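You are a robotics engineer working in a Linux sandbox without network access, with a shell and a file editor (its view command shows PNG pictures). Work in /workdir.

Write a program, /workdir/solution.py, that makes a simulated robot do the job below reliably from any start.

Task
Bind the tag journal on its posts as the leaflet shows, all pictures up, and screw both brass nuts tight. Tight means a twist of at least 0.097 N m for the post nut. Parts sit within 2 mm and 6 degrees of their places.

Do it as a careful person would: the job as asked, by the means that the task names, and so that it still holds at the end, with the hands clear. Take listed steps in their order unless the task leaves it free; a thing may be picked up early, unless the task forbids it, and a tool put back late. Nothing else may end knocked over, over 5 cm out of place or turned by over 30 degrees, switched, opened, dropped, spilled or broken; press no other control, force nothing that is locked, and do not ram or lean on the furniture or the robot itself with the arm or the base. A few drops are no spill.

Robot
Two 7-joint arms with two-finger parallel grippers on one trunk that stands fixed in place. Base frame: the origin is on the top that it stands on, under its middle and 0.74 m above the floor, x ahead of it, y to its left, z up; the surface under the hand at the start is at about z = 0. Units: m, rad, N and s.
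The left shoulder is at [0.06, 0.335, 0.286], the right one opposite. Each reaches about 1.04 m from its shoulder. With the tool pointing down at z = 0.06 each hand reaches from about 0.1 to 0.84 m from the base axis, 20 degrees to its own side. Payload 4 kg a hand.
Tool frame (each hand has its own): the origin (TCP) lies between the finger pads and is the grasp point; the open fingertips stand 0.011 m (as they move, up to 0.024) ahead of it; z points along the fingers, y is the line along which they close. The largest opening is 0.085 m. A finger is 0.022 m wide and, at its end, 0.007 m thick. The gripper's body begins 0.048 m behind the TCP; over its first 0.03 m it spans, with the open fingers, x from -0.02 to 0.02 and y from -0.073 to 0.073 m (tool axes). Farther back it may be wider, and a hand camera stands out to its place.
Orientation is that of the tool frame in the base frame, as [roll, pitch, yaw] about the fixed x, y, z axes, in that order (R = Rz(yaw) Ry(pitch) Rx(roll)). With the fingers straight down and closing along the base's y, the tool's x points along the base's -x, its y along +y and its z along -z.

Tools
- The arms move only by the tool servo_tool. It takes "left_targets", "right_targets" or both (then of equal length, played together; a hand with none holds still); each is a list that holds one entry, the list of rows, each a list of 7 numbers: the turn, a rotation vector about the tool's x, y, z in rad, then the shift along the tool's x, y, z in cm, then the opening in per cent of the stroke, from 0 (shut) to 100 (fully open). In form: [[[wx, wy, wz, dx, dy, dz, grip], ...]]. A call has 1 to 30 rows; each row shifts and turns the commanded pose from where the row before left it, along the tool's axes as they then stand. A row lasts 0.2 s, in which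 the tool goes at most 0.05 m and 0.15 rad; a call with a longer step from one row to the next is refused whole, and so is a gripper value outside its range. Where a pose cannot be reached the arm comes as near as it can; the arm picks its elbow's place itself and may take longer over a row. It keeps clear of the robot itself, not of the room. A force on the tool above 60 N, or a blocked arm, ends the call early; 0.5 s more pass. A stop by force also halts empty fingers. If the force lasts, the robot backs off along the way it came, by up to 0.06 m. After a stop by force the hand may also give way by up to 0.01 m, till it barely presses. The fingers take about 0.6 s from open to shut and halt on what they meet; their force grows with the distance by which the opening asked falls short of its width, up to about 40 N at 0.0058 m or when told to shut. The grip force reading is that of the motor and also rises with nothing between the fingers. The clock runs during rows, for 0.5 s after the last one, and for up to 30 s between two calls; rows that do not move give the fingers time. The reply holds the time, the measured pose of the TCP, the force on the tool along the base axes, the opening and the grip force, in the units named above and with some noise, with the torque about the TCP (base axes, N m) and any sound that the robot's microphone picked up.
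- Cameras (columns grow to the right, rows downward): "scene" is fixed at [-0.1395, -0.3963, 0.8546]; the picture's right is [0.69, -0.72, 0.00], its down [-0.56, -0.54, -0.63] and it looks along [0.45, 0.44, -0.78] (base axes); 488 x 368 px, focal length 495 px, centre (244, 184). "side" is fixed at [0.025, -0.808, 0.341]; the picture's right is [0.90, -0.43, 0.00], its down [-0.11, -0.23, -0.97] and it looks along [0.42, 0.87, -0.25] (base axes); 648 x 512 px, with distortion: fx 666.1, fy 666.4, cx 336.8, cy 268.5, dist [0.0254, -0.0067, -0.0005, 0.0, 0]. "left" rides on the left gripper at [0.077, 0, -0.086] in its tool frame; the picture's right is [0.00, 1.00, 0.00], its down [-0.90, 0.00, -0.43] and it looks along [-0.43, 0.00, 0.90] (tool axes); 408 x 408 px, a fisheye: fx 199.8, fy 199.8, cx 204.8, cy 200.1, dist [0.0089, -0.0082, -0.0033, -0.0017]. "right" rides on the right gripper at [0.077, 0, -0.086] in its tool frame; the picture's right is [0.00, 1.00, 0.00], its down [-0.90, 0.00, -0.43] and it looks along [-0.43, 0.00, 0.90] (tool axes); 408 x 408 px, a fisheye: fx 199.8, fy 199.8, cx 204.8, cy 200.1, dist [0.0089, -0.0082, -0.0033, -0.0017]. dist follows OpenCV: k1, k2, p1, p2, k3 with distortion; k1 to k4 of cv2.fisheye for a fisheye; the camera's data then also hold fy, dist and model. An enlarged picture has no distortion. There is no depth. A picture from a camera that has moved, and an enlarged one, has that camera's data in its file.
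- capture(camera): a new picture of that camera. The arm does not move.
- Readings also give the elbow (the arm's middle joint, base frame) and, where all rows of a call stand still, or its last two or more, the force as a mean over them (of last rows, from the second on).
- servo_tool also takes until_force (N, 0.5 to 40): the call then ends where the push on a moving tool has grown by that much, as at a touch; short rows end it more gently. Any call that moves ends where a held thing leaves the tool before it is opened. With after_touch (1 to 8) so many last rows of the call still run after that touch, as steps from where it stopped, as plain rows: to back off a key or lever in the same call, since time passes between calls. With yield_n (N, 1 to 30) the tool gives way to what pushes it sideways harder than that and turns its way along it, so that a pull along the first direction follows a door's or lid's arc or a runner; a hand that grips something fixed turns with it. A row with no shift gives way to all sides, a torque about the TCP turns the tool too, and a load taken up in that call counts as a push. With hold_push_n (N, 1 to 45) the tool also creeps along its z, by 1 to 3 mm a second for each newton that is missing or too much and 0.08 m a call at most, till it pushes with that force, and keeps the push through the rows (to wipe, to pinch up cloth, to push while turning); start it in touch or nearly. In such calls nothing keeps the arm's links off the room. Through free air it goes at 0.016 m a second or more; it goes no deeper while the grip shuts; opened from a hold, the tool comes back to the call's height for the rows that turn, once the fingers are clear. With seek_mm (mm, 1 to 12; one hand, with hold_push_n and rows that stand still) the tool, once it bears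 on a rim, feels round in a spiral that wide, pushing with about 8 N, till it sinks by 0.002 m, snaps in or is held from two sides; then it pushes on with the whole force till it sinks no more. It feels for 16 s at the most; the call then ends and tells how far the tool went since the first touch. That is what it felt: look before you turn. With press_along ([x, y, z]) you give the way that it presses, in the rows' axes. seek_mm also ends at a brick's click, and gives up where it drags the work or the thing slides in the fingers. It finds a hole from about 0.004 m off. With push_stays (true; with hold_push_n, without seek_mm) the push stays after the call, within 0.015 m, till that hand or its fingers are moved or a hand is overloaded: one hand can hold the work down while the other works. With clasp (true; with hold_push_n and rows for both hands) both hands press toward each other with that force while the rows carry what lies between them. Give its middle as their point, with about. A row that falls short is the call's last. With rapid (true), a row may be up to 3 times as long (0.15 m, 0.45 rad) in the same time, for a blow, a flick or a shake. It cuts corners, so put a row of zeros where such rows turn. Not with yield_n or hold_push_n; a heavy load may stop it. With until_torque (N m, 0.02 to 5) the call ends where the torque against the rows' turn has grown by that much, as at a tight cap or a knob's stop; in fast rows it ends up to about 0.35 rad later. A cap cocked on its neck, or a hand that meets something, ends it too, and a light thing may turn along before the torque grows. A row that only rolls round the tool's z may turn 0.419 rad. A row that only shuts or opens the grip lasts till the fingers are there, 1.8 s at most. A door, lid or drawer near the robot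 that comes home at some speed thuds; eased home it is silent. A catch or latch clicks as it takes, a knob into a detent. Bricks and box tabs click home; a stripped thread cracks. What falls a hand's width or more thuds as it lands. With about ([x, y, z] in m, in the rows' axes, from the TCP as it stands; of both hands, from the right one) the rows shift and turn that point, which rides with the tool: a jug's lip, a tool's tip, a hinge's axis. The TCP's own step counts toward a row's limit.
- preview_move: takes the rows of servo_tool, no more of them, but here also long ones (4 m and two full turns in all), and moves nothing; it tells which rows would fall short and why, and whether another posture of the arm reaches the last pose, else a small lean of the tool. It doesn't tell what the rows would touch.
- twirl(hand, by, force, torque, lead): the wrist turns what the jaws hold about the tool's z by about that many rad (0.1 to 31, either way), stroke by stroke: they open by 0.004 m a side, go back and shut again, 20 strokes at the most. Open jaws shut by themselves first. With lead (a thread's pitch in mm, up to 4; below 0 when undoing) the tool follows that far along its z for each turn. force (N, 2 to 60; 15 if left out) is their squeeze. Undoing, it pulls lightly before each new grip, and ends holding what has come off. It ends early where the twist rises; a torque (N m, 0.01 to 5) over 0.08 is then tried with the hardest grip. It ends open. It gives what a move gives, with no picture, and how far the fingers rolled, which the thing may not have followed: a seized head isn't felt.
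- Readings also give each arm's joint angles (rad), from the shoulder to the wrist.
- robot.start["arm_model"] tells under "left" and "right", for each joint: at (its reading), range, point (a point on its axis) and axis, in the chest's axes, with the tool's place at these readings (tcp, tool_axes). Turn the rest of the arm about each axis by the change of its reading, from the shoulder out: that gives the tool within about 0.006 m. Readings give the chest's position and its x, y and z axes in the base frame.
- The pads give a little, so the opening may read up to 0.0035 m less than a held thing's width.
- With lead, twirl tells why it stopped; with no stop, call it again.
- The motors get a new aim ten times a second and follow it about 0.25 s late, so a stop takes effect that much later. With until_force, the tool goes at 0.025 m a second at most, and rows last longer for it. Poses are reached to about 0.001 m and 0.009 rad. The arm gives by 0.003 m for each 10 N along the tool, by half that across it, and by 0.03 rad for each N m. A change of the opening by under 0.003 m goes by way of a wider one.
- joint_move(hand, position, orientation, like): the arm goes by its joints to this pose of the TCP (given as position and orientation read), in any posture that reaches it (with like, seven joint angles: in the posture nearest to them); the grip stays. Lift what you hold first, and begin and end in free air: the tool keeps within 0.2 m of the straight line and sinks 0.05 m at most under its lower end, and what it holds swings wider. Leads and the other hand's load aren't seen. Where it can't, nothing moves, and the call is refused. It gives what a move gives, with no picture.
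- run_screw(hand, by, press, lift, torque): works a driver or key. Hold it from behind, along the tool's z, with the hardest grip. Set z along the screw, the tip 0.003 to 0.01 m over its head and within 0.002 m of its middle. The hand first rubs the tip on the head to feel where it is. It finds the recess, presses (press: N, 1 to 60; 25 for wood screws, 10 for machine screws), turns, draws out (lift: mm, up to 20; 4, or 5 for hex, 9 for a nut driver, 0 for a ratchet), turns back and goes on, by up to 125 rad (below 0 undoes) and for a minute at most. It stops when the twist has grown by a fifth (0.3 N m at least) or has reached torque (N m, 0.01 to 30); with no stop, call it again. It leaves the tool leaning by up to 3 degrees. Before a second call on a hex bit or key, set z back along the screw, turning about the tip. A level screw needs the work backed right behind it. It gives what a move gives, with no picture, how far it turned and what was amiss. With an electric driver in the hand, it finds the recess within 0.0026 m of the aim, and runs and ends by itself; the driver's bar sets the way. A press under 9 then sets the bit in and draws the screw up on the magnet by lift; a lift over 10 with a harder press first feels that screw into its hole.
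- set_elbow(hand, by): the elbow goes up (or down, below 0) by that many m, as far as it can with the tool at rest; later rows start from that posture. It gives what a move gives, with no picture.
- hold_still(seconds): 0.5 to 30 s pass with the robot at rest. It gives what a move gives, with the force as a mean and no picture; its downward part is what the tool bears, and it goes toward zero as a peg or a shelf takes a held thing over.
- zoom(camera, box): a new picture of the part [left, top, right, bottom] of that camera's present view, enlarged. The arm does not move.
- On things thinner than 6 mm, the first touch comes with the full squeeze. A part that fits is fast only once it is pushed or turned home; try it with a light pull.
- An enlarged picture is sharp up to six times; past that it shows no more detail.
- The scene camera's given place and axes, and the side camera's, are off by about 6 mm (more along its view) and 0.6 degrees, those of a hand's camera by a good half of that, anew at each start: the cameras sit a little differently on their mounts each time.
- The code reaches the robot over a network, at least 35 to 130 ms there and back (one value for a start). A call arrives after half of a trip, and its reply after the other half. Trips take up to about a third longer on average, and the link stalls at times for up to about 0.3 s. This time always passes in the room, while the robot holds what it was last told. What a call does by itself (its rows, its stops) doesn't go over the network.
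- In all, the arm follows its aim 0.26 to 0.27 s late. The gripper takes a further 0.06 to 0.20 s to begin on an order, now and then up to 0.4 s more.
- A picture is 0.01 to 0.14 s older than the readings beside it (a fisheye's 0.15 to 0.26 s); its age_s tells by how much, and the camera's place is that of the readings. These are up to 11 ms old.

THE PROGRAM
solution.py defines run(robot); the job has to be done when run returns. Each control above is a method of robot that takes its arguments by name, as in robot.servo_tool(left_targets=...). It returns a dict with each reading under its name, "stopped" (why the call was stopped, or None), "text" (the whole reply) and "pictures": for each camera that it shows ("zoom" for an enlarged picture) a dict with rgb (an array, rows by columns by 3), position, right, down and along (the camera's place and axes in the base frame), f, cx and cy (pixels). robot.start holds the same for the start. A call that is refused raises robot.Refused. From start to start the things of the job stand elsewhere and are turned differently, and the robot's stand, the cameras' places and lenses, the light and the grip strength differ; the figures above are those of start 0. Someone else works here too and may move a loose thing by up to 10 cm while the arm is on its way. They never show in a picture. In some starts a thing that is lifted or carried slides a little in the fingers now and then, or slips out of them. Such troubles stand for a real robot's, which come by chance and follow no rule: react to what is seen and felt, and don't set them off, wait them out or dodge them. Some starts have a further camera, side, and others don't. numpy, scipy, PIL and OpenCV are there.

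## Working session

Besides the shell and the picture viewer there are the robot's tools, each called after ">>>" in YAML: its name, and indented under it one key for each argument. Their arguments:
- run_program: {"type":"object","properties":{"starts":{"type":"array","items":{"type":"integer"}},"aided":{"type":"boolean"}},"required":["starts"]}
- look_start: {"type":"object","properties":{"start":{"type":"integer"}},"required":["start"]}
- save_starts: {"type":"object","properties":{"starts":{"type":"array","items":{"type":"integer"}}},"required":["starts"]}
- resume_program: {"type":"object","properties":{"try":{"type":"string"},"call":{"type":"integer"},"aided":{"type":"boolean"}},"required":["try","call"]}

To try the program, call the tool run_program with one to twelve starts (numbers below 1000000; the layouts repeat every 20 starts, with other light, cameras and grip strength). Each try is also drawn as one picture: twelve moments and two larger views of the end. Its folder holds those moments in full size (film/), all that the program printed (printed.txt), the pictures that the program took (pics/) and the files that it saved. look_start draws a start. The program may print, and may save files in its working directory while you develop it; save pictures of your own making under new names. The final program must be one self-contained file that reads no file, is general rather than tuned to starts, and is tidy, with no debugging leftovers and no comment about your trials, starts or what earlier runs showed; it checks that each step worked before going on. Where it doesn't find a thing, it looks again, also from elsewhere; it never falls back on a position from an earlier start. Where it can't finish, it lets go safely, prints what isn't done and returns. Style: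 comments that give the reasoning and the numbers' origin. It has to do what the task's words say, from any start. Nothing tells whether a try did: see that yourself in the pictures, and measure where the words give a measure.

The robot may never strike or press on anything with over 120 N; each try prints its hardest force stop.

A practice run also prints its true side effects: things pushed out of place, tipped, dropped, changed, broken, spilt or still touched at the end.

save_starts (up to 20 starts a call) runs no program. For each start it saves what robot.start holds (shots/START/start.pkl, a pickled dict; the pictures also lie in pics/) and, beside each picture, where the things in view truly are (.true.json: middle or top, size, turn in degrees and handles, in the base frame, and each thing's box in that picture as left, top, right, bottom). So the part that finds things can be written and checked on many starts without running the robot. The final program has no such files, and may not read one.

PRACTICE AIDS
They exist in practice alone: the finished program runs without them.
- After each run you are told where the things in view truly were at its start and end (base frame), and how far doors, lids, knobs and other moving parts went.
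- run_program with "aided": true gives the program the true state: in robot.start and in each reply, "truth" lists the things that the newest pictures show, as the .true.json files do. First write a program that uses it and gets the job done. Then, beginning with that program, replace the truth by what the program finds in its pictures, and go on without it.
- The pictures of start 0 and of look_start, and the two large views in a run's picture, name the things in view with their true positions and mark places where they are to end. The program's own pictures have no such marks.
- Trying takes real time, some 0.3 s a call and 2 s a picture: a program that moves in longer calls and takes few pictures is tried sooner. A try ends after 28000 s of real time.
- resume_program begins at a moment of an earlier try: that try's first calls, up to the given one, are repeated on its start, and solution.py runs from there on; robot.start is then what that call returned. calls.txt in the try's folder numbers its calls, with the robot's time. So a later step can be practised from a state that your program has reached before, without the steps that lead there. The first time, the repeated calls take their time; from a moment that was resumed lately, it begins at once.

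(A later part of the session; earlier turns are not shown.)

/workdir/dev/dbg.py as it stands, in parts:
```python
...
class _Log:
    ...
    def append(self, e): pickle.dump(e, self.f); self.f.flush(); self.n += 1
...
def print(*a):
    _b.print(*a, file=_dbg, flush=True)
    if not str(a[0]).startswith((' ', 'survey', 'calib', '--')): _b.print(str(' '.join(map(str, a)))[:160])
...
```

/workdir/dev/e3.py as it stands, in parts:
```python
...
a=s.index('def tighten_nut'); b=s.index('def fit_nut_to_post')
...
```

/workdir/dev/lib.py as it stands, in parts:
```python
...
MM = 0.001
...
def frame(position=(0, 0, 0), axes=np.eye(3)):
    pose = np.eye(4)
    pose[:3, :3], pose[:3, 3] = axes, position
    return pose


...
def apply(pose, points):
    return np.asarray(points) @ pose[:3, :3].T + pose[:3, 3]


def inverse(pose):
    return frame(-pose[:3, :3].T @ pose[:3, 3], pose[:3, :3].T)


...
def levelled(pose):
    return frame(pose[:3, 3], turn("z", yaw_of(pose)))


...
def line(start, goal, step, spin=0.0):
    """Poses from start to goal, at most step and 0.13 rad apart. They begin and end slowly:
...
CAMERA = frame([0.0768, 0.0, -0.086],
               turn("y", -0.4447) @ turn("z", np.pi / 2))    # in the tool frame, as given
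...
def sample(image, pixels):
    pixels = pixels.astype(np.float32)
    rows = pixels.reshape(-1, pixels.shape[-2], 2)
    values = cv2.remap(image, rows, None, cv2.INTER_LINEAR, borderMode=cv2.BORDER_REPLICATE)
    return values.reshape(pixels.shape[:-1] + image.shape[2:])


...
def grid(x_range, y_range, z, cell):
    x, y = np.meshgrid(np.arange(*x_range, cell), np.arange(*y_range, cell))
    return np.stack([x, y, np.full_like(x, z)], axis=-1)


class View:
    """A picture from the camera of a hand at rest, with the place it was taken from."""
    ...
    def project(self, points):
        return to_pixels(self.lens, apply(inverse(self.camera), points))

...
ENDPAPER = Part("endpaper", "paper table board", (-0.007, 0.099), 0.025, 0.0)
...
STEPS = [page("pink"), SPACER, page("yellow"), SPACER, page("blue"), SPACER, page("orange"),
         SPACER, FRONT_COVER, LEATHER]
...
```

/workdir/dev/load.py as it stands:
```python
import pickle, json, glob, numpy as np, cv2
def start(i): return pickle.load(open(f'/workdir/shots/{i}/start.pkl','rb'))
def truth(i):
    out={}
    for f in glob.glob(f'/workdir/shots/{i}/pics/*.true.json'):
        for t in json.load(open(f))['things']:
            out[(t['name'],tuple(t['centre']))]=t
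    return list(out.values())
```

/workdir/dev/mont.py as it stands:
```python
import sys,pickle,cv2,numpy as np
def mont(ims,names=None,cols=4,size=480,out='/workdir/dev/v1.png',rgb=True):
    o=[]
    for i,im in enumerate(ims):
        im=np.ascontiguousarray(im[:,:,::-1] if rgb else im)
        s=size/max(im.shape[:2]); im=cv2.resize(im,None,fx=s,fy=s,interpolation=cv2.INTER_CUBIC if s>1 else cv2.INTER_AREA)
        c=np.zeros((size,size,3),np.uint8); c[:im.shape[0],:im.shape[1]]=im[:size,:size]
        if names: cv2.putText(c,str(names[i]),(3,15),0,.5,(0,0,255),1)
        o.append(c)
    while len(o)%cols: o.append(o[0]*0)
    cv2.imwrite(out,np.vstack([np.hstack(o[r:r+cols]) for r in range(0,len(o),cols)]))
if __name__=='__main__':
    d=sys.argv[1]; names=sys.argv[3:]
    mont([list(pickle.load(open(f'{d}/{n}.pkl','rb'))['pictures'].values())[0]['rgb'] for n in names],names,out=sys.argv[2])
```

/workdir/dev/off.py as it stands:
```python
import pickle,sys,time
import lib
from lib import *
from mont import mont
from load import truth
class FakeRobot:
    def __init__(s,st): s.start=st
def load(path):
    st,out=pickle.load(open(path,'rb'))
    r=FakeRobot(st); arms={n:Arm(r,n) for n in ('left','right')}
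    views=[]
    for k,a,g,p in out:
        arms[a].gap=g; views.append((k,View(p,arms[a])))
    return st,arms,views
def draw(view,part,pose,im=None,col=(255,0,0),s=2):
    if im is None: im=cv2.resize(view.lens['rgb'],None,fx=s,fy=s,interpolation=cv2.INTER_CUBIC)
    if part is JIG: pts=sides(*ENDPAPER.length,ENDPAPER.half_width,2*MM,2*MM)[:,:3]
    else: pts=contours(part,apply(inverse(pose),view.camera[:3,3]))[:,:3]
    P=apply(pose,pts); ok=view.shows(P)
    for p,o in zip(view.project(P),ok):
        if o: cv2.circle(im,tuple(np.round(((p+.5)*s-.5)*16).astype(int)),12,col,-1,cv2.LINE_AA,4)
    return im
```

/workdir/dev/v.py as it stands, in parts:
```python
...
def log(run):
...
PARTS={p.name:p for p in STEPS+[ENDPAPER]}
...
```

View /workdir/dev/v1.png

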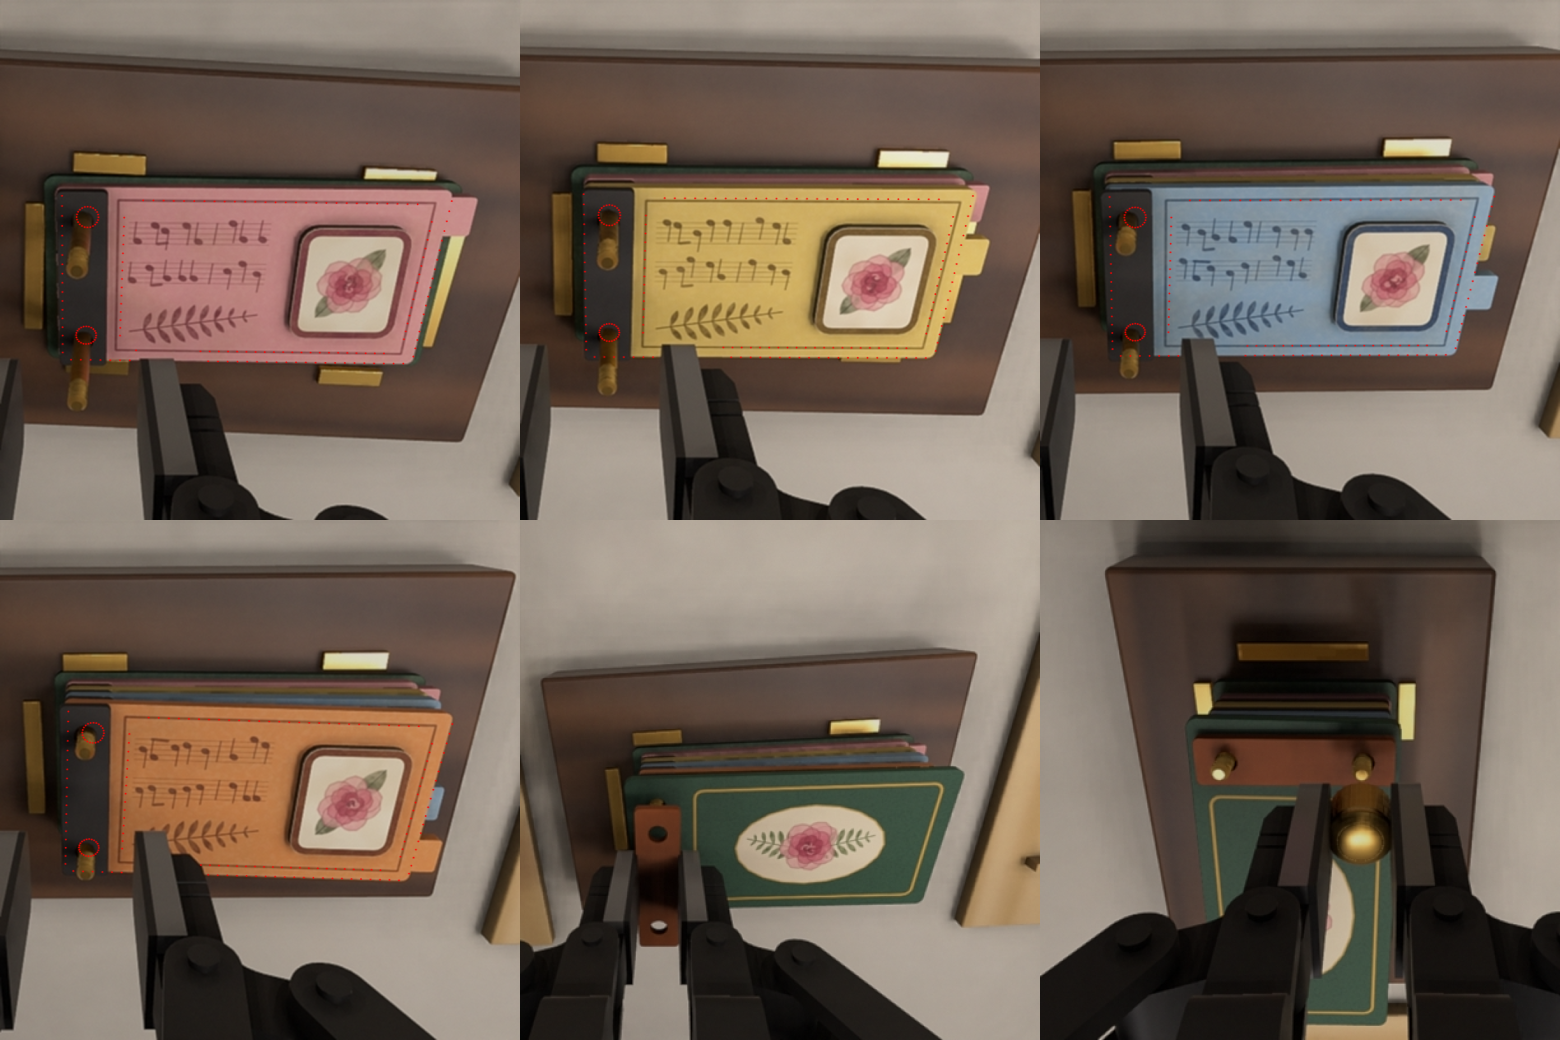

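```bash
cd /workdir; grep -E '^Trouble|^--|jig#|twirl|wiggle|postnut' runs/036_start119/debug.txt | cut -c1-130 | head -90
```

```text
-- pink page block False 128.4
  jig#26 score 0.77 d [-3.7, -0.3, -0.1] rpy [-0.0, 0.0, -0.2]
-- spacer strip False 181.1
  jig#32 score 0.88 d [-1.4, 3.4, 0.0] rpy [0.0, -0.0, -0.6]
    wiggle [0.0, 1.8, 0.0] [0.] -> [244.2, 240.2, 77.9] F [0.6 1.3 0. ]
-- yellow page block False 230.6
  jig#38 score 0.80 d [2.3, 1.4, -0.0] rpy [-0.0, -0.0, -0.4]
    wiggle [-0.0, -1.8, -0.0] [0.] -> [244.0, 235.1, 88.4] F [-0.9  0.   5.9]
    wiggle [1.9, -0.8, -0.0] [0.012] -> [244.0, 235.1, 88.3] F [-1.9 -0.8  7.9]
    wiggle [1.6, 1.7, 0.0] [0.024] -> [243.6, 234.8, 88.3] F [-1.2 -1.6  7.4]
    wiggle [-1.1, 2.3, 0.0] [0.036] -> [243.8, 235.4, 86.6] F [ 0.5 -0.3 -0.5]
    wiggle [-2.8, -0.2, 0.0] [0.045] -> [244.1, 234.5, 78.4] F [ 0.7 -0.4 -0.3]
    wiggle [-0.9, -2.9, 0.0] [0.045] -> [244.1, 235.1, 63.7] F [-0.4  0.2  0.4]
-- spacer strip False 248.8
  jig#49 score 1.00 d [-2.3, 3.7, 0.0] rpy [-0.0, -0.0, 0.9]
-- blue page block False 384.0
Trouble (step 6, the blue page block): the right arm stopped: stopped in row 8 (right hand): the held thing left the tool; the com
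-- blue page block True 535.3
  jig#88 score 0.83 d [0.5, -0.2, 0.0] rpy [-0.0, -0.0, -0.0]
    wiggle [-0.1, -1.8, -0.0] [0.] -> [244.5, 240.8, 87.3] F [1.6 0.1 3.6]
    wiggle [1.9, -0.8, -0.0] [0.012] -> [244.3, 240.6, 87.3] F [-0.1 -0.6  4.5]
    wiggle [1.6, 1.6, 0.0] [0.024] -> [243.3, 239.7, 87.2] F [-0.2 -2.2  2.8]
    wiggle [-1.0, 2.3, 0.0] [0.036] -> [244.6, 238.5, 86.9] F [ 0.3 -2.   4.5]
    wiggle [-2.8, -0.1, 0.0] [0.045] -> [245.5, 240.3, 87.2] F [ 0.9 -0.9  4. ]
    wiggle [-1.0, -2.8, 0.0] [0.045] -> [244.3, 239.9, 85.3] F [ 0.4 -0.5 -1.1]
    wiggle [2.3, -1.9, 0.0] [0.045] -> [244.7, 239.2, 78.9] F [-0.8 -2.5  3.7]
    wiggle [2.6, 1.4, 0.0] [0.045] -> [244.6, 239.2, 78.7] F [ 0.2 -2.4  3.1]
    wiggle [-0.4, 3.0, 0.0] [0.045] -> [244.7, 238.9, 76.7] F [ 1.3 -1.7 -1.2]
-- spacer strip False 666.6
  jig#94 score 0.96 d [-0.7, 2.9, 0.0] rpy [-0.0, -0.0, 0.7]
    wiggle [0.1, 1.8, 0.0] [0.] -> [244.7, 244.2, 87.1] F [-0.5 -0.6  0.2]
    wiggle [-1.8, 0.9, 0.0] [0.012] -> [244.6, 244.0, 82.0] F [-0.9  0.3  1.9]
    wiggle [-1.7, -1.6, 0.0] [0.024] -> [245.4, 244.8, 80.5] F [-0.7 -0.9 -0.1]
-- orange page block False 729.1
  jig#101 score 0.79 d [-1.2, 1.1, -0.0] rpy [0.0, 0.0, 3.5]
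    wiggle [-0.2, -1.8, -0.0] [0.] -> [245.3, 234.6, 86.0] F [ 0.2  1.1 -0.6]
-- spacer strip False 744.7
  jig#107 score 0.69 d [-2.2, 1.5, 0.1] rpy [-0.0, -0.0, 3.4]
    wiggle [0.2, 1.8, 0.0] [0.] -> [245.9, 242.1, 81.2] F [-0.5 -0.8  5.7]
    wiggle [-1.8, 0.9, 0.0] [0.012] -> [245.9, 241.9, 81.3] F [-1.   1.6  2.3]
    wiggle [-1.7, -1.5, 0.0] [0.024] -> [246.3, 241.5, 79.2] F [ 0.2 -0.5 -1.1]
-- front cover False 858.9
  jig#114 score 0.70 d [-7.5, -2.4, 0.0] rpy [0.0, -0.0, 3.3]
-- leather strip False 904.4
Trouble (step 11, the leather strip): the right arm stopped: stopped in row 3 (right hand): the held thing left the tool; the comm
-- leather strip True 958.4
Trouble (step 11, the leather strip): the right arm stopped: stopped in row 24 (right hand): the held thing left the tool; the com
-- leather strip True 1035.0
  jig#168 score 0.64 d [-5.9, 3.4, 0.0] rpy [0.0, -0.0, 3.9]
    wiggle [0.1, 1.8, 0.0] [0.] -> [250.9, 239.8, 91.2] F [-0.8  0.6  0.9]
Trouble (screw on the first nut): the fingers missed
  postnut#199 q=0.25 [266.1, 237.1, 64.1] d [-0.0, -0.4, -1.6]
  jig#205 score 0.68 d [-8.5, -2.1, 0.1] rpy [0.0, -0.0, 2.7]
  postnut#207 q=0.83 [265.0, 237.1, 73.0] d [-0.6, -1.0, 5.9]
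    twirl 31 0.11 -> False [264.4, 235.8, 93.5] |fingers rolled: 15.533|strokes: 6
  postnut#211 q=0.83 [264.5, 235.6, 71.6] d [-0.0, -1.2, -0.4]
    twirl 31 0.11 -> False [264.2, 234.4, 92.5] |fingers rolled: 15.533|strokes: 6
  postnut#215 q=0.83 [263.4, 233.8, 68.3] d [-0.7, -3.0, -3.7]
    twirl 31 0.11 -> True [263.4, 233.7, 90.6] |fingers rolled: 3.019|strokes: 5|stopped: the twist at the wrist rose to the torqu
    twirl 1.0 0.135 -> True [264.0, 233.7, 90.7] |fingers rolled: 0.035|strokes: 2|stopped: the twist at the wrist rose to the tor
  postnut#219 q=0.78 [262.5, 232.7, 68.4] d [-0.8, -3.1, -3.7]
  jig#226 score 0.71 d [-10.0, -3.0, 0.0] rpy [-0.0, -0.0, 0.2]
Trouble (screw on the second nut): the jig is not where it was
  postnut#239 q=0.26 [228.3, 236.0, 70.1] d [0.9, 0.1, 2.8]
  jig#244 score 0.73 d [-11.5, -2.4, 0.0] rpy [0.0, -0.0, -0.8]
Trouble (screw on the second nut): the jig is not where it was
  postnut#257 q=0.27 [229.3, 235.9, 70.5] d [2.3, 1.1, 4.2]
  jig#262 score 0.73 d [-11.2, -2.7, 0.0] rpy [0.0, 0.0, -0.8]
Trouble (screw on the second nut): the jig is not where it was
  postnut#275 q=0.29 [228.5, 235.3, 69.3] d [1.7, 0.7, 2.8]
  jig#280 score 0.73 d [-11.7, -2.4, 0.0] rpy [-0.0, -0.0, -0.7]
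Trouble (screw on the second nut): the jig is not where it was
  postnut#293 q=0.35 [227.9, 234.6, 68.4] d [1.0, -0.2, 2.1]
  jig#298 score 0.73 d [-11.7, -2.5, 0.0] rpy [-0.0, -0.0, -0.8]
Trouble (screw on the second nut): the jig is not where it was
  postnut#311 q=0.32 [228.6, 235.7, 70.0] d [1.6, 0.8, 3.4]
  jig#316 score 0.73 d [-11.7, -2.3, 0.0] rpy [-0.0, -0.0, -0.9]
Trouble (screw on the second nut): the jig is not where it was
  postnut#329 q=0.28 [229.1, 236.4, 70.8] d [2.1, 1.5, 4.2]
Trouble (screw on the second nut): the right arm stopped: stopped in row 20 (right hand): the held thing left the tool; the comman
  postnut#346 q=0.28 [228.8, 236.0, 70.0] d [1.8, 1.3, 3.5]
  jig#351 score 0.73 d [-11.6, -2.3, 0.0] rpy [-0.0, -0.0, -0.9]
Trouble (screw on the second nut): the jig is not where it was
```

```bash
cd /workdir; awk '/^-- blue page block True/,/^-- leather strip False/' runs/036_start119/debug.txt | grep -vE 'aim-err.*stop=None|stop=None|gap asked' | cut -c1-175 | tail -62; cd dev; python3 v.py 036_start119 90 97 103 110 114 205
```

```text
    right [('until_force', 3)] stop=9 (right hand): TOUCH at [244.3, 238.5, 63.7] aim-err [0.3, -1.3, 0.0] goal [244.0, 239.8, 60.2] F [ 0.3 -1.2 -0.5] gap 0.0543
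  fit#89+1 right blue p q=0.80 [245.1, 246.2, 47.8] rpy [-0.0, -0.0, -92.6] | d [1.6, 0.7, 0.9] rpy [-0.0, -0.0, -1.8]
  fit#90+1 right blue p q=0.77 [244.9, 244.7, 47.7] rpy [-0.0, -0.0, -92.5] | d [3.0, 0.6, 0.8] rpy [-0.0, -0.0, -1.7]
-- spacer strip False 666.6
  fit#91+1 right spacer q=0.74 [220.0, -60.3, 18.9] rpy [-0.2, -0.0, 90.1] | d [1.3, 1.0, -0.1] rpy [-0.2, -0.0, 0.1]
  fit#92+2 right spacer q=0.79 [220.0, -60.3, 18.8] rpy [-0.1, -0.0, 90.1] | d [0.0, -0.0, -0.1] rpy [0.2, -0.0, 0.1]
    picked t=691.9 cost 0.24 [220.0, -60.3, 37.9] rpy [-180.0, -0.1, 0.1] grip force 29.1
  skew -2.0
  jig#94 score 0.96 d [-0.7, 2.9, 0.0] rpy [-0.0, -0.0, 0.7]
  fit#94+1 right spacer q=0.99 [245.3, 244.6, 81.8] rpy [0.5, -0.1, 85.4] | d [-0.2, 0.0, -0.5] rpy [0.7, -0.0, -0.1]
    right [('until_force', 3)] stop=8 (right hand): TOUCH at [244.6, 245.3, 90.6] aim-err [-0.2, 0.5, 0.0] goal [244.8, 244.8, 68.5] F [ 0.1 -0.2  0. ] gap 0.0142
    wiggle [0.1, 1.8, 0.0] [0.] -> [244.7, 244.2, 87.1] F [-0.5 -0.6  0.2]
    right [('until_force', 3)] stop=5 (right hand): TOUCH at [244.3, 244.1, 82.0] aim-err [-0.5, -0.7, 0.0] goal [244.8, 244.8, 68.5] F [ 0.1 -0.2  0.4] gap 0.0142
    wiggle [-1.8, 0.9, 0.0] [0.012] -> [244.6, 244.0, 82.0] F [-0.9  0.3  1.9]
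    right [('until_force', 3)] stop=3 (right hand): TOUCH at [244.6, 244.0, 82.0] aim-err [-0.2, -0.8, 0.0] goal [244.8, 244.8, 68.5] F [-0.6 -0.1  1.5] gap 0.0142
    wiggle [-1.7, -1.6, 0.0] [0.024] -> [245.4, 244.8, 80.5] F [-0.7 -0.9 -0.1]
    right [('until_force', 3)] stop=6 (right hand): TOUCH at [244.8, 244.1, 71.4] aim-err [0.0, -0.7, 0.0] goal [244.8, 244.8, 68.5] F [0.4 0.6 0.9] gap 0.0142
  fit#95+1 right spacer q=0.79 [245.9, 244.2, 49.6] rpy [-0.0, -0.0, -94.8] | d [0.4, 1.0, -0.3] rpy [-0.0, -0.0, -2.2]
  fit#96+1 right blue p q=0.52 [245.4, 242.8, 47.2] rpy [-0.0, -0.0, -95.7] | d [1.8, 0.6, 0.3] rpy [-0.0, -0.0, -3.2]
  fit#97+1 right blue p q=0.54 [245.5, 242.8, 47.2] rpy [-0.0, -0.0, -95.7] | d [1.8, 0.6, 0.3] rpy [-0.0, -0.0, -3.2]
-- orange page block False 729.1
  fit#98+1 left orange q=0.95 [343.3, 406.7, 19.7] rpy [0.0, -0.2, -91.0] | d [1.6, 0.2, 0.7] rpy [0.0, -0.2, -1.0]
  fit#99+2 left orange q=0.94 [343.3, 406.8, 19.7] rpy [0.1, -0.1, -91.0] | d [-0.1, 0.0, -0.1] rpy [0.0, 0.0, 0.0]
    picked t=767.2 cost 0.62 [343.1, 397.8, 35.2] rpy [-179.9, 11.3, -91.0] grip force 29.5
  skew 1.0
  jig#101 score 0.79 d [-1.2, 1.1, -0.0] rpy [0.0, 0.0, 3.5]
  fit#101+1 left orange q=0.74 [246.3, 241.9, 82.9] rpy [-0.2, -0.4, -94.6] | d [1.0, 0.2, 0.4] rpy [-0.2, -0.0, 0.0]
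    left [('until_force', 3)] stop=7 (left hand): TOUCH at [245.0, 234.5, 88.0] aim-err [0.4, -0.3, 0.0] goal [244.6, 234.8, 67.7] F [-0.1  0.6 -0.2] gap 0.054
    wiggle [-0.2, -1.8, -0.0] [0.] -> [245.3, 234.6, 86.0] F [ 0.2  1.1 -0.6]
    left [('until_force', 3)] stop=10 (left hand): TOUCH at [245.3, 233.9, 71.2] aim-err [0.7, -0.9, 0.0] goal [244.6, 234.8, 67.7] F [-0.5  0.6  0.9] gap 0.054
  fit#102+1 left orange q=0.70 [246.5, 242.0, 54.1] rpy [-0.0, -0.0, -94.9] | d [0.8, 1.0, 0.5] rpy [-0.0, -0.0, 1.0]
  fit#103+1 left orange q=0.70 [246.6, 242.0, 54.1] rpy [-0.0, -0.0, -94.9] | d [0.8, 1.1, 0.5] rpy [-0.0, -0.0, 1.0]
-- spacer strip False 744.7
  fit#104+1 right spacer q=0.72 [220.0, -14.4, 18.8] rpy [-0.2, -0.0, 90.1] | d [-0.8, 1.0, -0.2] rpy [-0.2, -0.0, 0.1]
  fit#105+2 right spacer q=0.76 [219.9, -14.3, 18.6] rpy [0.2, -0.0, 90.1] | d [0.1, 0.0, -0.2] rpy [0.4, -0.0, 0.1]
    picked t=822.8 cost 0.24 [220.0, -14.3, 37.7] rpy [-180.0, 0.2, 0.1] grip force 30.1
  skew -1.3
  jig#107 score 0.69 d [-2.2, 1.5, 0.1] rpy [-0.0, -0.0, 3.4]
  fit#107+1 right spacer q=1.00 [245.1, 241.9, 82.6] rpy [0.4, 0.1, 84.1] | d [-0.2, 0.3, 0.4] rpy [0.5, -0.0, 0.0]
    right [('until_force', 3)] stop=13 (right hand): TOUCH at [245.8, 241.7, 81.4] aim-err [-0.5, -0.4, 0.0] goal [246.3, 242.1, 74.7] F [-0.8  0.9  0.6] gap 0.0142
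    wiggle [0.2, 1.8, 0.0] [0.] -> [245.9, 242.1, 81.2] F [-0.5 -0.8  5.7]
    right [('until_force', 3)] stop=3 (right hand): TOUCH at [245.9, 242.1, 81.4] aim-err [-0.4, -0.0, 0.0] goal [246.3, 242.1, 74.7] F [-0.3  0.5  1.8] gap 0.0142
    wiggle [-1.8, 0.9, 0.0] [0.012] -> [245.9, 241.9, 81.3] F [-1.   1.6  2.3]
    right [('until_force', 3)] stop=3 (right hand): TOUCH at [245.9, 242.0, 81.4] aim-err [-0.4, -0.1, 0.0] goal [246.3, 242.1, 74.7] F [-1.   0.2  0.9] gap 0.0142
    wiggle [-1.7, -1.5, 0.0] [0.024] -> [246.3, 241.5, 79.2] F [ 0.2 -0.5 -1.1]
    right [('until_force', 3)] stop=3 (right hand): TOUCH at [245.7, 241.8, 78.2] aim-err [-0.6, -0.3, 0.0] goal [246.3, 242.1, 74.7] F [ 0.4  0.2 -0.1] gap 0.0142
  fit#108+1 right spacer q=0.76 [246.7, 241.0, 56.3] rpy [-0.0, -0.0, -95.3] | d [1.0, 0.4, -0.6] rpy [-0.0, -0.0, -0.7]
  fit#109+1 right orange q=0.52 [247.0, 241.0, 54.2] rpy [-0.0, -0.0, -96.4] | d [0.9, 0.7, 0.2] rpy [-0.0, -0.0, -1.7]
  fit#110+1 right orange q=0.43 [245.4, 226.2, 54.1] rpy [-0.0, -0.0, -96.5] | d [15.8, 0.3, 0.2] rpy [-0.0, -0.0, -1.8]
-- front cover False 858.9
  fit#111+1 right front  q=1.00 [342.1, 30.6, 18.6] rpy [-0.1, -0.1, -90.0] | d [-1.1, -0.8, -0.4] rpy [-0.1, -0.1, 0.1]
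  fit#112+2 right front  q=1.00 [341.9, 30.6, 18.5] rpy [-0.1, -0.2, -89.9] | d [0.0, -0.1, -0.2] rpy [0.0, -0.1, 0.0]
    picked t=888.0 cost 0.51 [342.0, 25.6, 32.3] rpy [-180.0, 0.2, 90.1] grip force 30.0
  skew 0.3
  jig#114 score 0.70 d [-7.5, -2.4, 0.0] rpy [0.0, -0.0, 3.3]
  fit#115+1 right front  q=0.97 [246.8, 241.2, 83.9] rpy [0.2, 0.5, -96.1] | d [-0.1, 0.1, 1.1] rpy [0.2, 0.3, 0.1]
    right [('until_force', 3)] stop=13 (right hand): TOUCH at [246.6, 235.9, 76.2] aim-err [0.2, -0.1, 0.0] goal [246.4, 236.0, 71.7] F [-0.2 -0.6  0.8] gap 0.058
  fit#116+1 right front  q=0.64 [246.4, 239.2, 60.6] rpy [-0.0, -0.0, -95.8] | d [1.9, -0.5, 0.7] rpy [-0.0, -0.0, 0.6]
  fit#117+1 right front  q=0.64 [246.3, 239.2, 60.6] rpy [-0.0, -0.0, -95.8] | d [1.9, -0.5, 0.7] rpy [-0.0, -0.0, 0.6]
  fit#118+1 right front  q=0.64 [246.4, 239.1, 60.6] rpy [-0.0, -0.0, -95.9] | d [2.0, -0.5, 0.7] rpy [-0.0, -0.0, 0.6]
  fit#119+1 right front  q=0.64 [246.4, 239.1, 60.6] rpy [-0.0, -0.0, -95.9] | d [2.0, -0.5, 0.7] rpy [-0.0, -0.0, 0.6]
-- leather strip False 904.4
```

View /workdir/dev/v1.png

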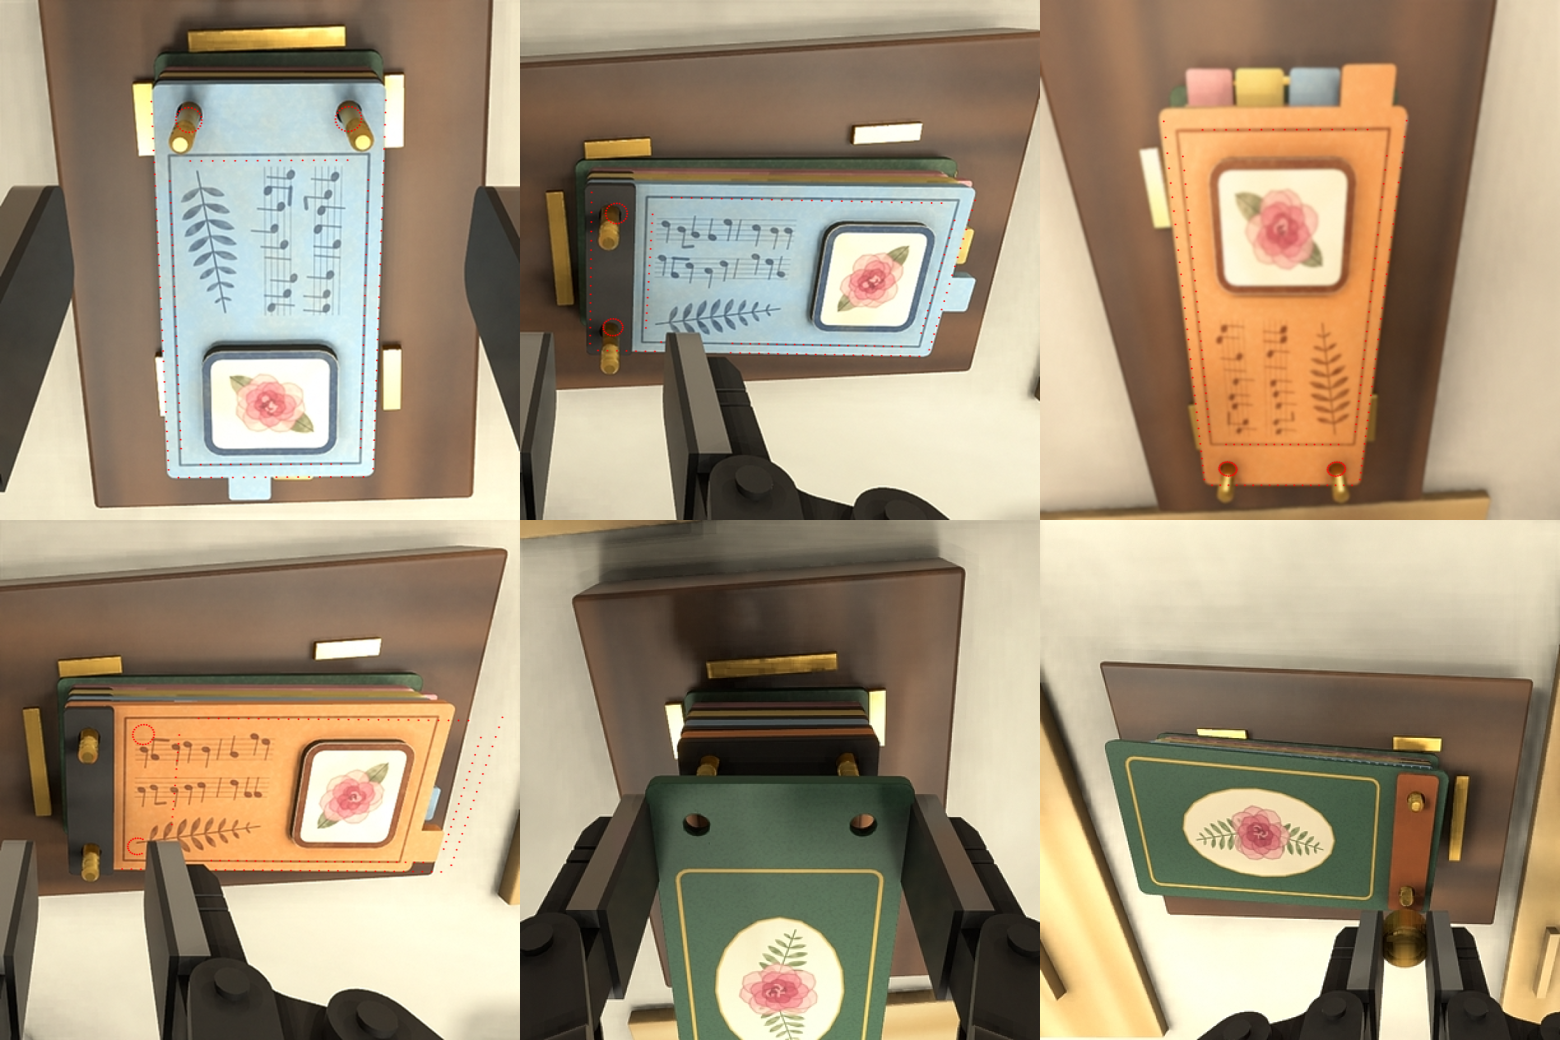

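```bash
cd /workdir/dev; cat off.py | head -60; ls ../shots | head -30; python3 - <<'E'
import json,glob
for f in sorted(glob.glob('/workdir/shots/*/pics/*scene.true.json'))[:20]:
    d=json.load(open(f)); d=d if isinstance(d,list) else d.get('things',d)
    try:
        print(f.split('/')[3],[(t['name'],t.get('middle',t.get('top')),t.get('size'),t.get('turn',t.get('turn_deg'))) for t in d if 'jig' in t['name'] or 'back' in t['name']])
    except Exception as e: print(str(d)[:600]); break
E
```

```text
import pickle,sys,time
import lib
from lib import *
from mont import mont
from load import truth
class FakeRobot:
    def __init__(s,st): s.start=st
def load(path):
    st,out=pickle.load(open(path,'rb'))
    r=FakeRobot(st); arms={n:Arm(r,n) for n in ('left','right')}
    views=[]
    for k,a,g,p in out:
        arms[a].gap=g; views.append((k,View(p,arms[a])))
    return st,arms,views
def draw(view,part,pose,im=None,col=(255,0,0),s=2):
    if im is None: im=cv2.resize(view.lens['rgb'],None,fx=s,fy=s,interpolation=cv2.INTER_CUBIC)
    if part is JIG: pts=sides(*ENDPAPER.length,ENDPAPER.half_width,2*MM,2*MM)[:,:3]
    else: pts=contours(part,apply(inverse(pose),view.camera[:3,3]))[:,:3]
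    P=apply(pose,pts); ok=view.shows(P)
    for p,o in zip(view.project(P),ok):
        if o: cv2.circle(im,tuple(np.round(((p+.5)*s-.5)*16).astype(int)),12,col,-1,cv2.LINE_AA,4)
    return im
0
1
10
11
12
13
14
15
16
17
18
19
2
20
21
22
23
24
25
26
27
28
29
3
30
31
32
33
34
35
0 [('back cover', None, [0.114, 0.058, 0.043], None)]
1 [('back cover', None, [0.114, 0.058, 0.043], None), ('binding jig', None, [0.17, 0.116, 0.029], None)]
10 [('back cover', None, [0.114, 0.058, 0.043], None)]
11 [('back cover', None, [0.114, 0.058, 0.043], None), ('binding jig', None, [0.17, 0.116, 0.029], None)]
12 [('back cover', None, [0.114, 0.058, 0.043], None)]
13 [('back cover', None, [0.114, 0.058, 0.043], None)]
14 [('back cover', None, [0.114, 0.058, 0.043], None)]
15 [('back cover', None, [0.114, 0.058, 0.043], None), ('binding jig', None, [0.17, 0.116, 0.029], None)]
16 [('back cover', None, [0.114, 0.058, 0.043], None), ('binding jig', None, [0.17, 0.116, 0.029], None)]
17 [('back cover', None, [0.114, 0.058, 0.043], None), ('binding jig', None, [0.17, 0.116, 0.029], None)]
18 [('back cover', None, [0.114, 0.058, 0.043], None)]
19 [('back cover', None, [0.114, 0.058, 0.043], None), ('binding jig', None, [0.17, 0.116, 0.029], None)]
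2 [('back cover', None, [0.114, 0.058, 0.043], None)]
20 [('back cover', None, [0.114, 0.058, 0.043], None)]
21 [('back cover', None, [0.114, 0.058, 0.043], None)]
22 [('back cover', None, [0.114, 0.058, 0.043], None), ('binding jig', None, [0.17, 0.116, 0.029], None)]
23 [('back cover', None, [0.114, 0.058, 0.043], None)]
24 [('back cover', None, [0.114, 0.058, 0.043], None), ('binding jig', None, [0.17, 0.116, 0.029], None)]
25 [('back cover', None, [0.114, 0.058, 0.043], None)]
26 [('back cover', None, [0.114, 0.058, 0.043], None), ('binding jig', None, [0.17, 0.116, 0.029], None)]
```

```bash
cd /workdir/dev; python3 - <<'E'
import json,glob
for s in (1,11,15,16,17,19):
    f=glob.glob(f'/workdir/shots/{s}/pics/*scene.true.json')[0]
    d=json.load(open(f)); d=d if isinstance(d,list) else d.get('things',d)
    for t in d:
        if 'jig' in t['name'] or 'back' in t['name']: print(s,{k:v for k,v in t.items() if 'box' not in k})
E
cat > q1.py <<'E'
# top-down composite of the empty jig from the calibration views
from v import *
st,L=log(sys.argv[1]); ims=[]
for e in [e for e in L if e['kind']=='calib'][:7]:
    v=e['view']; P=apply(e['pose'],grid((-0.045,0.137),(-0.064,0.064),0.0,0.00025))
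    ims.append(np.clip(sample(v.rgb,v.project(P)),0,255).astype(np.uint8))
im=ims[int(sys.argv[2])]; im=cv2.resize(im,None,fx=2,fy=2,interpolation=cv2.INTER_CUBIC)
for x in range(-40,136,10):
    cv2.line(im,(int((x+45)*8),0),(int((x+45)*8),14),(255,0,0),1); cv2.putText(im,str(x),(int((x+45)*8)-10,28),0,.45,(255,0,0))
for y in range(-60,61,10):
    cv2.line(im,(0,int((y+64)*8)),(14,int((y+64)*8)),(255,0,0),1); cv2.putText(im,str(y),(16,int((y+64)*8)+4),0,.45,(255,0,0))
cv2.imwrite('v1.png',im[...,::-1])
E
python3 q1.py 036_start119 4
```

```text
1 {'name': 'back cover', 'centre': [0.245, 0.095, 0.048], 'size': [0.114, 0.058, 0.043], 'yaw': -90.0, 'tilt': 0, 'foot_top_z': [0.026, 0.069]}
1 {'name': 'binding jig', 'centre': [0.245, 0.095, 0.014], 'size': [0.17, 0.116, 0.029], 'yaw': -90.0, 'tilt': 0, 'foot_top_z': [0.0, 0.029]}
11 {'name': 'back cover', 'centre': [0.245, 0.145, 0.048], 'size': [0.114, 0.058, 0.043], 'yaw': -90.0, 'tilt': 0, 'foot_top_z': [0.026, 0.069]}
11 {'name': 'binding jig', 'centre': [0.245, 0.145, 0.014], 'size': [0.17, 0.116, 0.029], 'yaw': -90.0, 'tilt': 0, 'foot_top_z': [0.0, 0.029]}
15 {'name': 'back cover', 'centre': [0.295, 0.095, 0.048], 'size': [0.114, 0.058, 0.043], 'yaw': -90.0, 'tilt': 0, 'foot_top_z': [0.026, 0.069]}
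15 {'name': 'binding jig', 'centre': [0.295, 0.095, 0.014], 'size': [0.17, 0.116, 0.029], 'yaw': -90.0, 'tilt': 0, 'foot_top_z': [0.0, 0.029]}
16 {'name': 'back cover', 'centre': [0.295, 0.145, 0.048], 'size': [0.114, 0.058, 0.043], 'yaw': -90.0, 'tilt': 0, 'foot_top_z': [0.026, 0.069]}
16 {'name': 'binding jig', 'centre': [0.295, 0.145, 0.014], 'size': [0.17, 0.116, 0.029], 'yaw': -90.0, 'tilt': 0, 'foot_top_z': [0.0, 0.029]}
17 {'name': 'back cover', 'centre': [0.295, -0.005, 0.048], 'size': [0.114, 0.058, 0.043], 'yaw': -90.0, 'tilt': 0, 'foot_top_z': [0.026, 0.069]}
17 {'name': 'binding jig', 'centre': [0.295, -0.005, 0.014], 'size': [0.17, 0.116, 0.029], 'yaw': -90.0, 'tilt': 0, 'foot_top_z': [0.0, 0.029]}
19 {'name': 'back cover', 'centre': [0.245, 0.195, 0.048], 'size': [0.114, 0.058, 0.043], 'yaw': -90.0, 'tilt': 0, 'foot_top_z': [0.026, 0.069]}
19 {'name': 'binding jig', 'centre': [0.245, 0.195, 0.014], 'size': [0.17, 0.116, 0.029], 'yaw': -90.0, 'tilt': 0, 'foot_top_z': [0.0, 0.029]}
```

View /workdir/dev/v1.png

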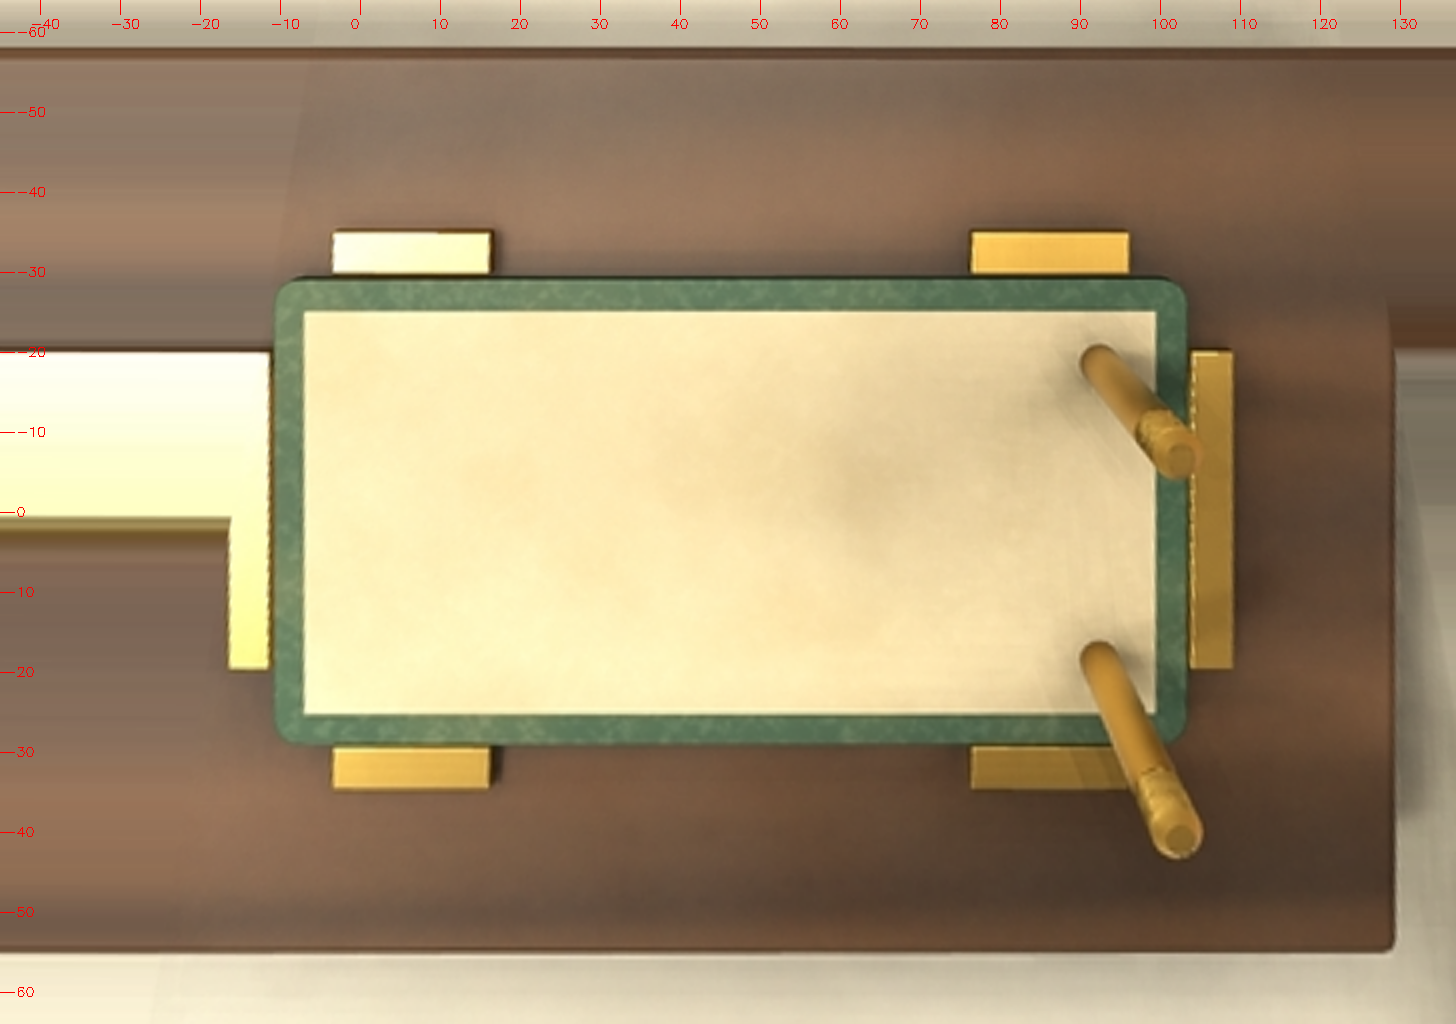

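```bash
cd /workdir/dev; cat > q2.py <<'E'
# collect the views of the stack (page under a strip, page on top) from the logs
import glob,os,pickle
from v import *
out=[]
for d in sorted(glob.glob('/workdir/runs/03[1236]_start*')):
    run=os.path.basename(d)
    try: st,L=log(run)
    except Exception as e: print(run,'skip',e); continue
    last=None; seen=set()
    for k,e in enumerate(L):
        if e['kind']!='locate': continue
        sp=np.array(e['spread'])
        if abs(sp[2]-0.3*MM)>1e-9: continue
        key=e['lens']['rgb'].tobytes()[:3000:7]+e['lens']['rgb'].tobytes()[200000:203000:7]
        if key in seen: continue
        seen.add(key)
        p=PARTS[e['part']]
        if p.is_strip: last=(k,e); continue
        under = last is not None and k-last[0]<=2 and np.linalg.norm(last[1]['view'].tool[:3,3]-e['view'].tool[:3,3])<1e-3
        out.append(dict(run=run,k=k,part=e['part'],guess=e['guess'],pose=e['pose'],q=e['q'],under=under,strip=last[1]['pose'] if under else None,sq=last[1]['q'] if under else None,
                        jpg=cv2.imencode('.png',e['lens']['rgb'])[1],lens={a:b for a,b in e['lens'].items() if a!='rgb'},tool=e['view'].tool,gap=e['gap'],mount=e['mount'],white=e['white'],arm=e['arm']))
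    del L
pickle.dump(out,open('stackviews.pkl','wb'))
U=[o for o in out if o['under'] and o['sq']>.6]
print(len(out),len(U))
for name in PARTS:
    d=np.array([(inverse(levelled(o['pose']))@o['strip'])[:2,3]*1e3 for o in U if o['part']==name and o['q']>.4])
    if len(d): print(name,len(d),'strip in page frame: mean',d.mean(0).round(2),'sd',d.std(0).round(2),'x pct',np.percentile(d[:,0],[0,10,50,90,100]).round(1))
E
time python3 q2.py; ls -la stackviews.pkl
```

```text
Still running in the background as job /tmp/bash_jobs.1000/f7a11cabb30f (pid 15147).
```

```bash
cd /tmp/bash_jobs.1000/f7a11cabb30f; cat rc 2>/dev/null; cat stdout stderr; ps aux | grep q2.py | head -3; free -m
```

```text
2
bash: line 257: 15150 Killed                     python3 q2.py

real	17m15.299s
user	1m39.546s
sys	6m4.758s
ls: cannot access 'stackviews.pkl': No such file or directory
agent    15178  0.0  0.0   4320  2648 ?        S    09:57   0:00 grep q2.py
               total        used        free      shared  buff/cache   available
Mem:            3987         261        3825          13          48        3725
Swap:              0           0           0
```

```bash
cd /workdir/dev; mkdir -p sv; cat > q2.py <<'E'
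# collect the views of the stack (page under a strip, page on top, jig) from the logs, streaming
import glob,os,pickle,sys,numpy as np
for d in sorted(glob.glob('/workdir/runs/03[36]_start*'))+sorted(glob.glob('/workdir/runs/032_start*')):
    run=os.path.basename(d); f=open(d+'/log.pkl','rb')
    try: st=pickle.load(f)
    except Exception: continue
    if isinstance(st,tuple): print(run,'old'); del st; continue
    del st
    g=open(f'sv/{run}.pkl','wb'); last=None; prev=None; k=-1; n=0
    while f.peek(1):
        try: e=pickle.load(f)
        except Exception: break
        k+=1
        if e['kind']!='locate' or abs(e['spread'][2]-0.0003)>1e-9: continue
        key=e['lens']['rgb'][100:110].tobytes()
        if key==prev: continue
        prev=key; pos=np.array(e['lens']['position'])
        if 'strip' in e['part']: last=(k,pos,e['pose'],e['q']); continue
        under=last is not None and k-last[0]<=3 and np.linalg.norm(last[1]-pos)<1e-3
        e.update(run=run,k=k,under=under,strip=last[2] if under else None,sq=last[3] if under else 0)
        pickle.dump(e,g); n+=1
    g.close(); print(run,n,end='; ',flush=True)
E
timeout 300 python3 q2.py; du -sh sv; python3 - <<'E'
import pickle
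e=pickle.load(open('/workdir/dev/sv/036_start88.pkl','rb')); print(e['lens']['rgb'].shape, e.keys())
E
```

```text
033_start103 27; 033_start104 25; 033_start105 28; 033_start106 25; 033_start107 28; 033_start108 26; 033_start109 25; 033_start114 14; 033_start34 26; 033_start80 26; 033_start84 25; 033_start88 30; 036_start110 25; 036_start111 27; 036_start112 25; 036_start113 25; 036_start114 31; 036_start115 25; 036_start116 27; 036_start117 25; 036_start118 25; 036_start119 31; 036_start120 25; 036_start88 17; 032_start101 25; 032_start103 18; 032_start80 30; 032_start82 25; 032_start84 27; 032_start85 25; 032_start88 25; 032_start91 25; 032_start92 25; 032_start94 25; 032_start95 25; 032_start99 25; 437M	sv
(408, 408, 3) dict_keys(['kind', 'tool', 'arm', 'gap', 'lens', 'mount', 'white', 'part', 'guess', 'spread', 'pose', 'q', 'run', 'k', 'under', 'strip', 'sq'])
```

```bash
cd /workdir/dev; cat > sv.py <<'E'
import pickle,glob,os,sys
from off import *
PARTS={p.name:p for p in STEPS+[ENDPAPER]}
class A: pass
def entries(pat='*'):
    for fn in sorted(glob.glob(f'sv/{pat}.pkl')):
        f=open(fn,'rb')
        while f.peek(1):
            e=pickle.load(f); a=A(); a.gap=e['gap']; a.mount=e['mount']; a.white=e['white']; a.name=e['arm']
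            a.pose=e['tool'] if 'tool' in e else frame(e['lens']['position'],np.column_stack([e['lens'][k] for k in ('right','down','along')]))@inverse(CAMERA)
            e['view']=View(e['lens'],a); yield e
E
cat > q3.py <<'E'
from sv import *
R={}
for e in entries():
    if e['under'] and e['sq']>.6 and e['q']>.4: R.setdefault(e['part'],[]).append((inverse(levelled(e['pose']))@e['strip'])[:2,3]*1e3)
for name,d in R.items():
    d=np.array(d); print(name,len(d),'strip in page frame: mean',d.mean(0).round(2),'sd',d.std(0).round(2),'x pct',np.percentile(d[:,0],[0,10,50,90,100]).round(1))
E
time timeout 300 python3 q3.py
```

```text
pink page block 30 strip in page frame: mean [ 0.37 -0.13] sd [1.43 0.31] x pct [-1.2 -0.4 -0.   0.8  4.9]
yellow page block 33 strip in page frame: mean [-0.42  0.12] sd [1.58 0.38] x pct [-9.1 -0.3 -0.1  0.2  0.4]
blue page block 34 strip in page frame: mean [-0.07  0.01] sd [0.45 0.28] x pct [-1.8 -0.4  0.   0.3  0.3]
orange page block 32 strip in page frame: mean [ 0.17 -0.08] sd [0.74 0.53] x pct [-1.6 -0.3  0.1  0.4  3.8]
front cover 34 strip in page frame: mean [-0.18  0.09] sd [0.63 0.41] x pct [-2.5 -0.9  0.1  0.3  0.5]
real	0m1.240s
user	0m0.769s
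sys	0m0.240s
```

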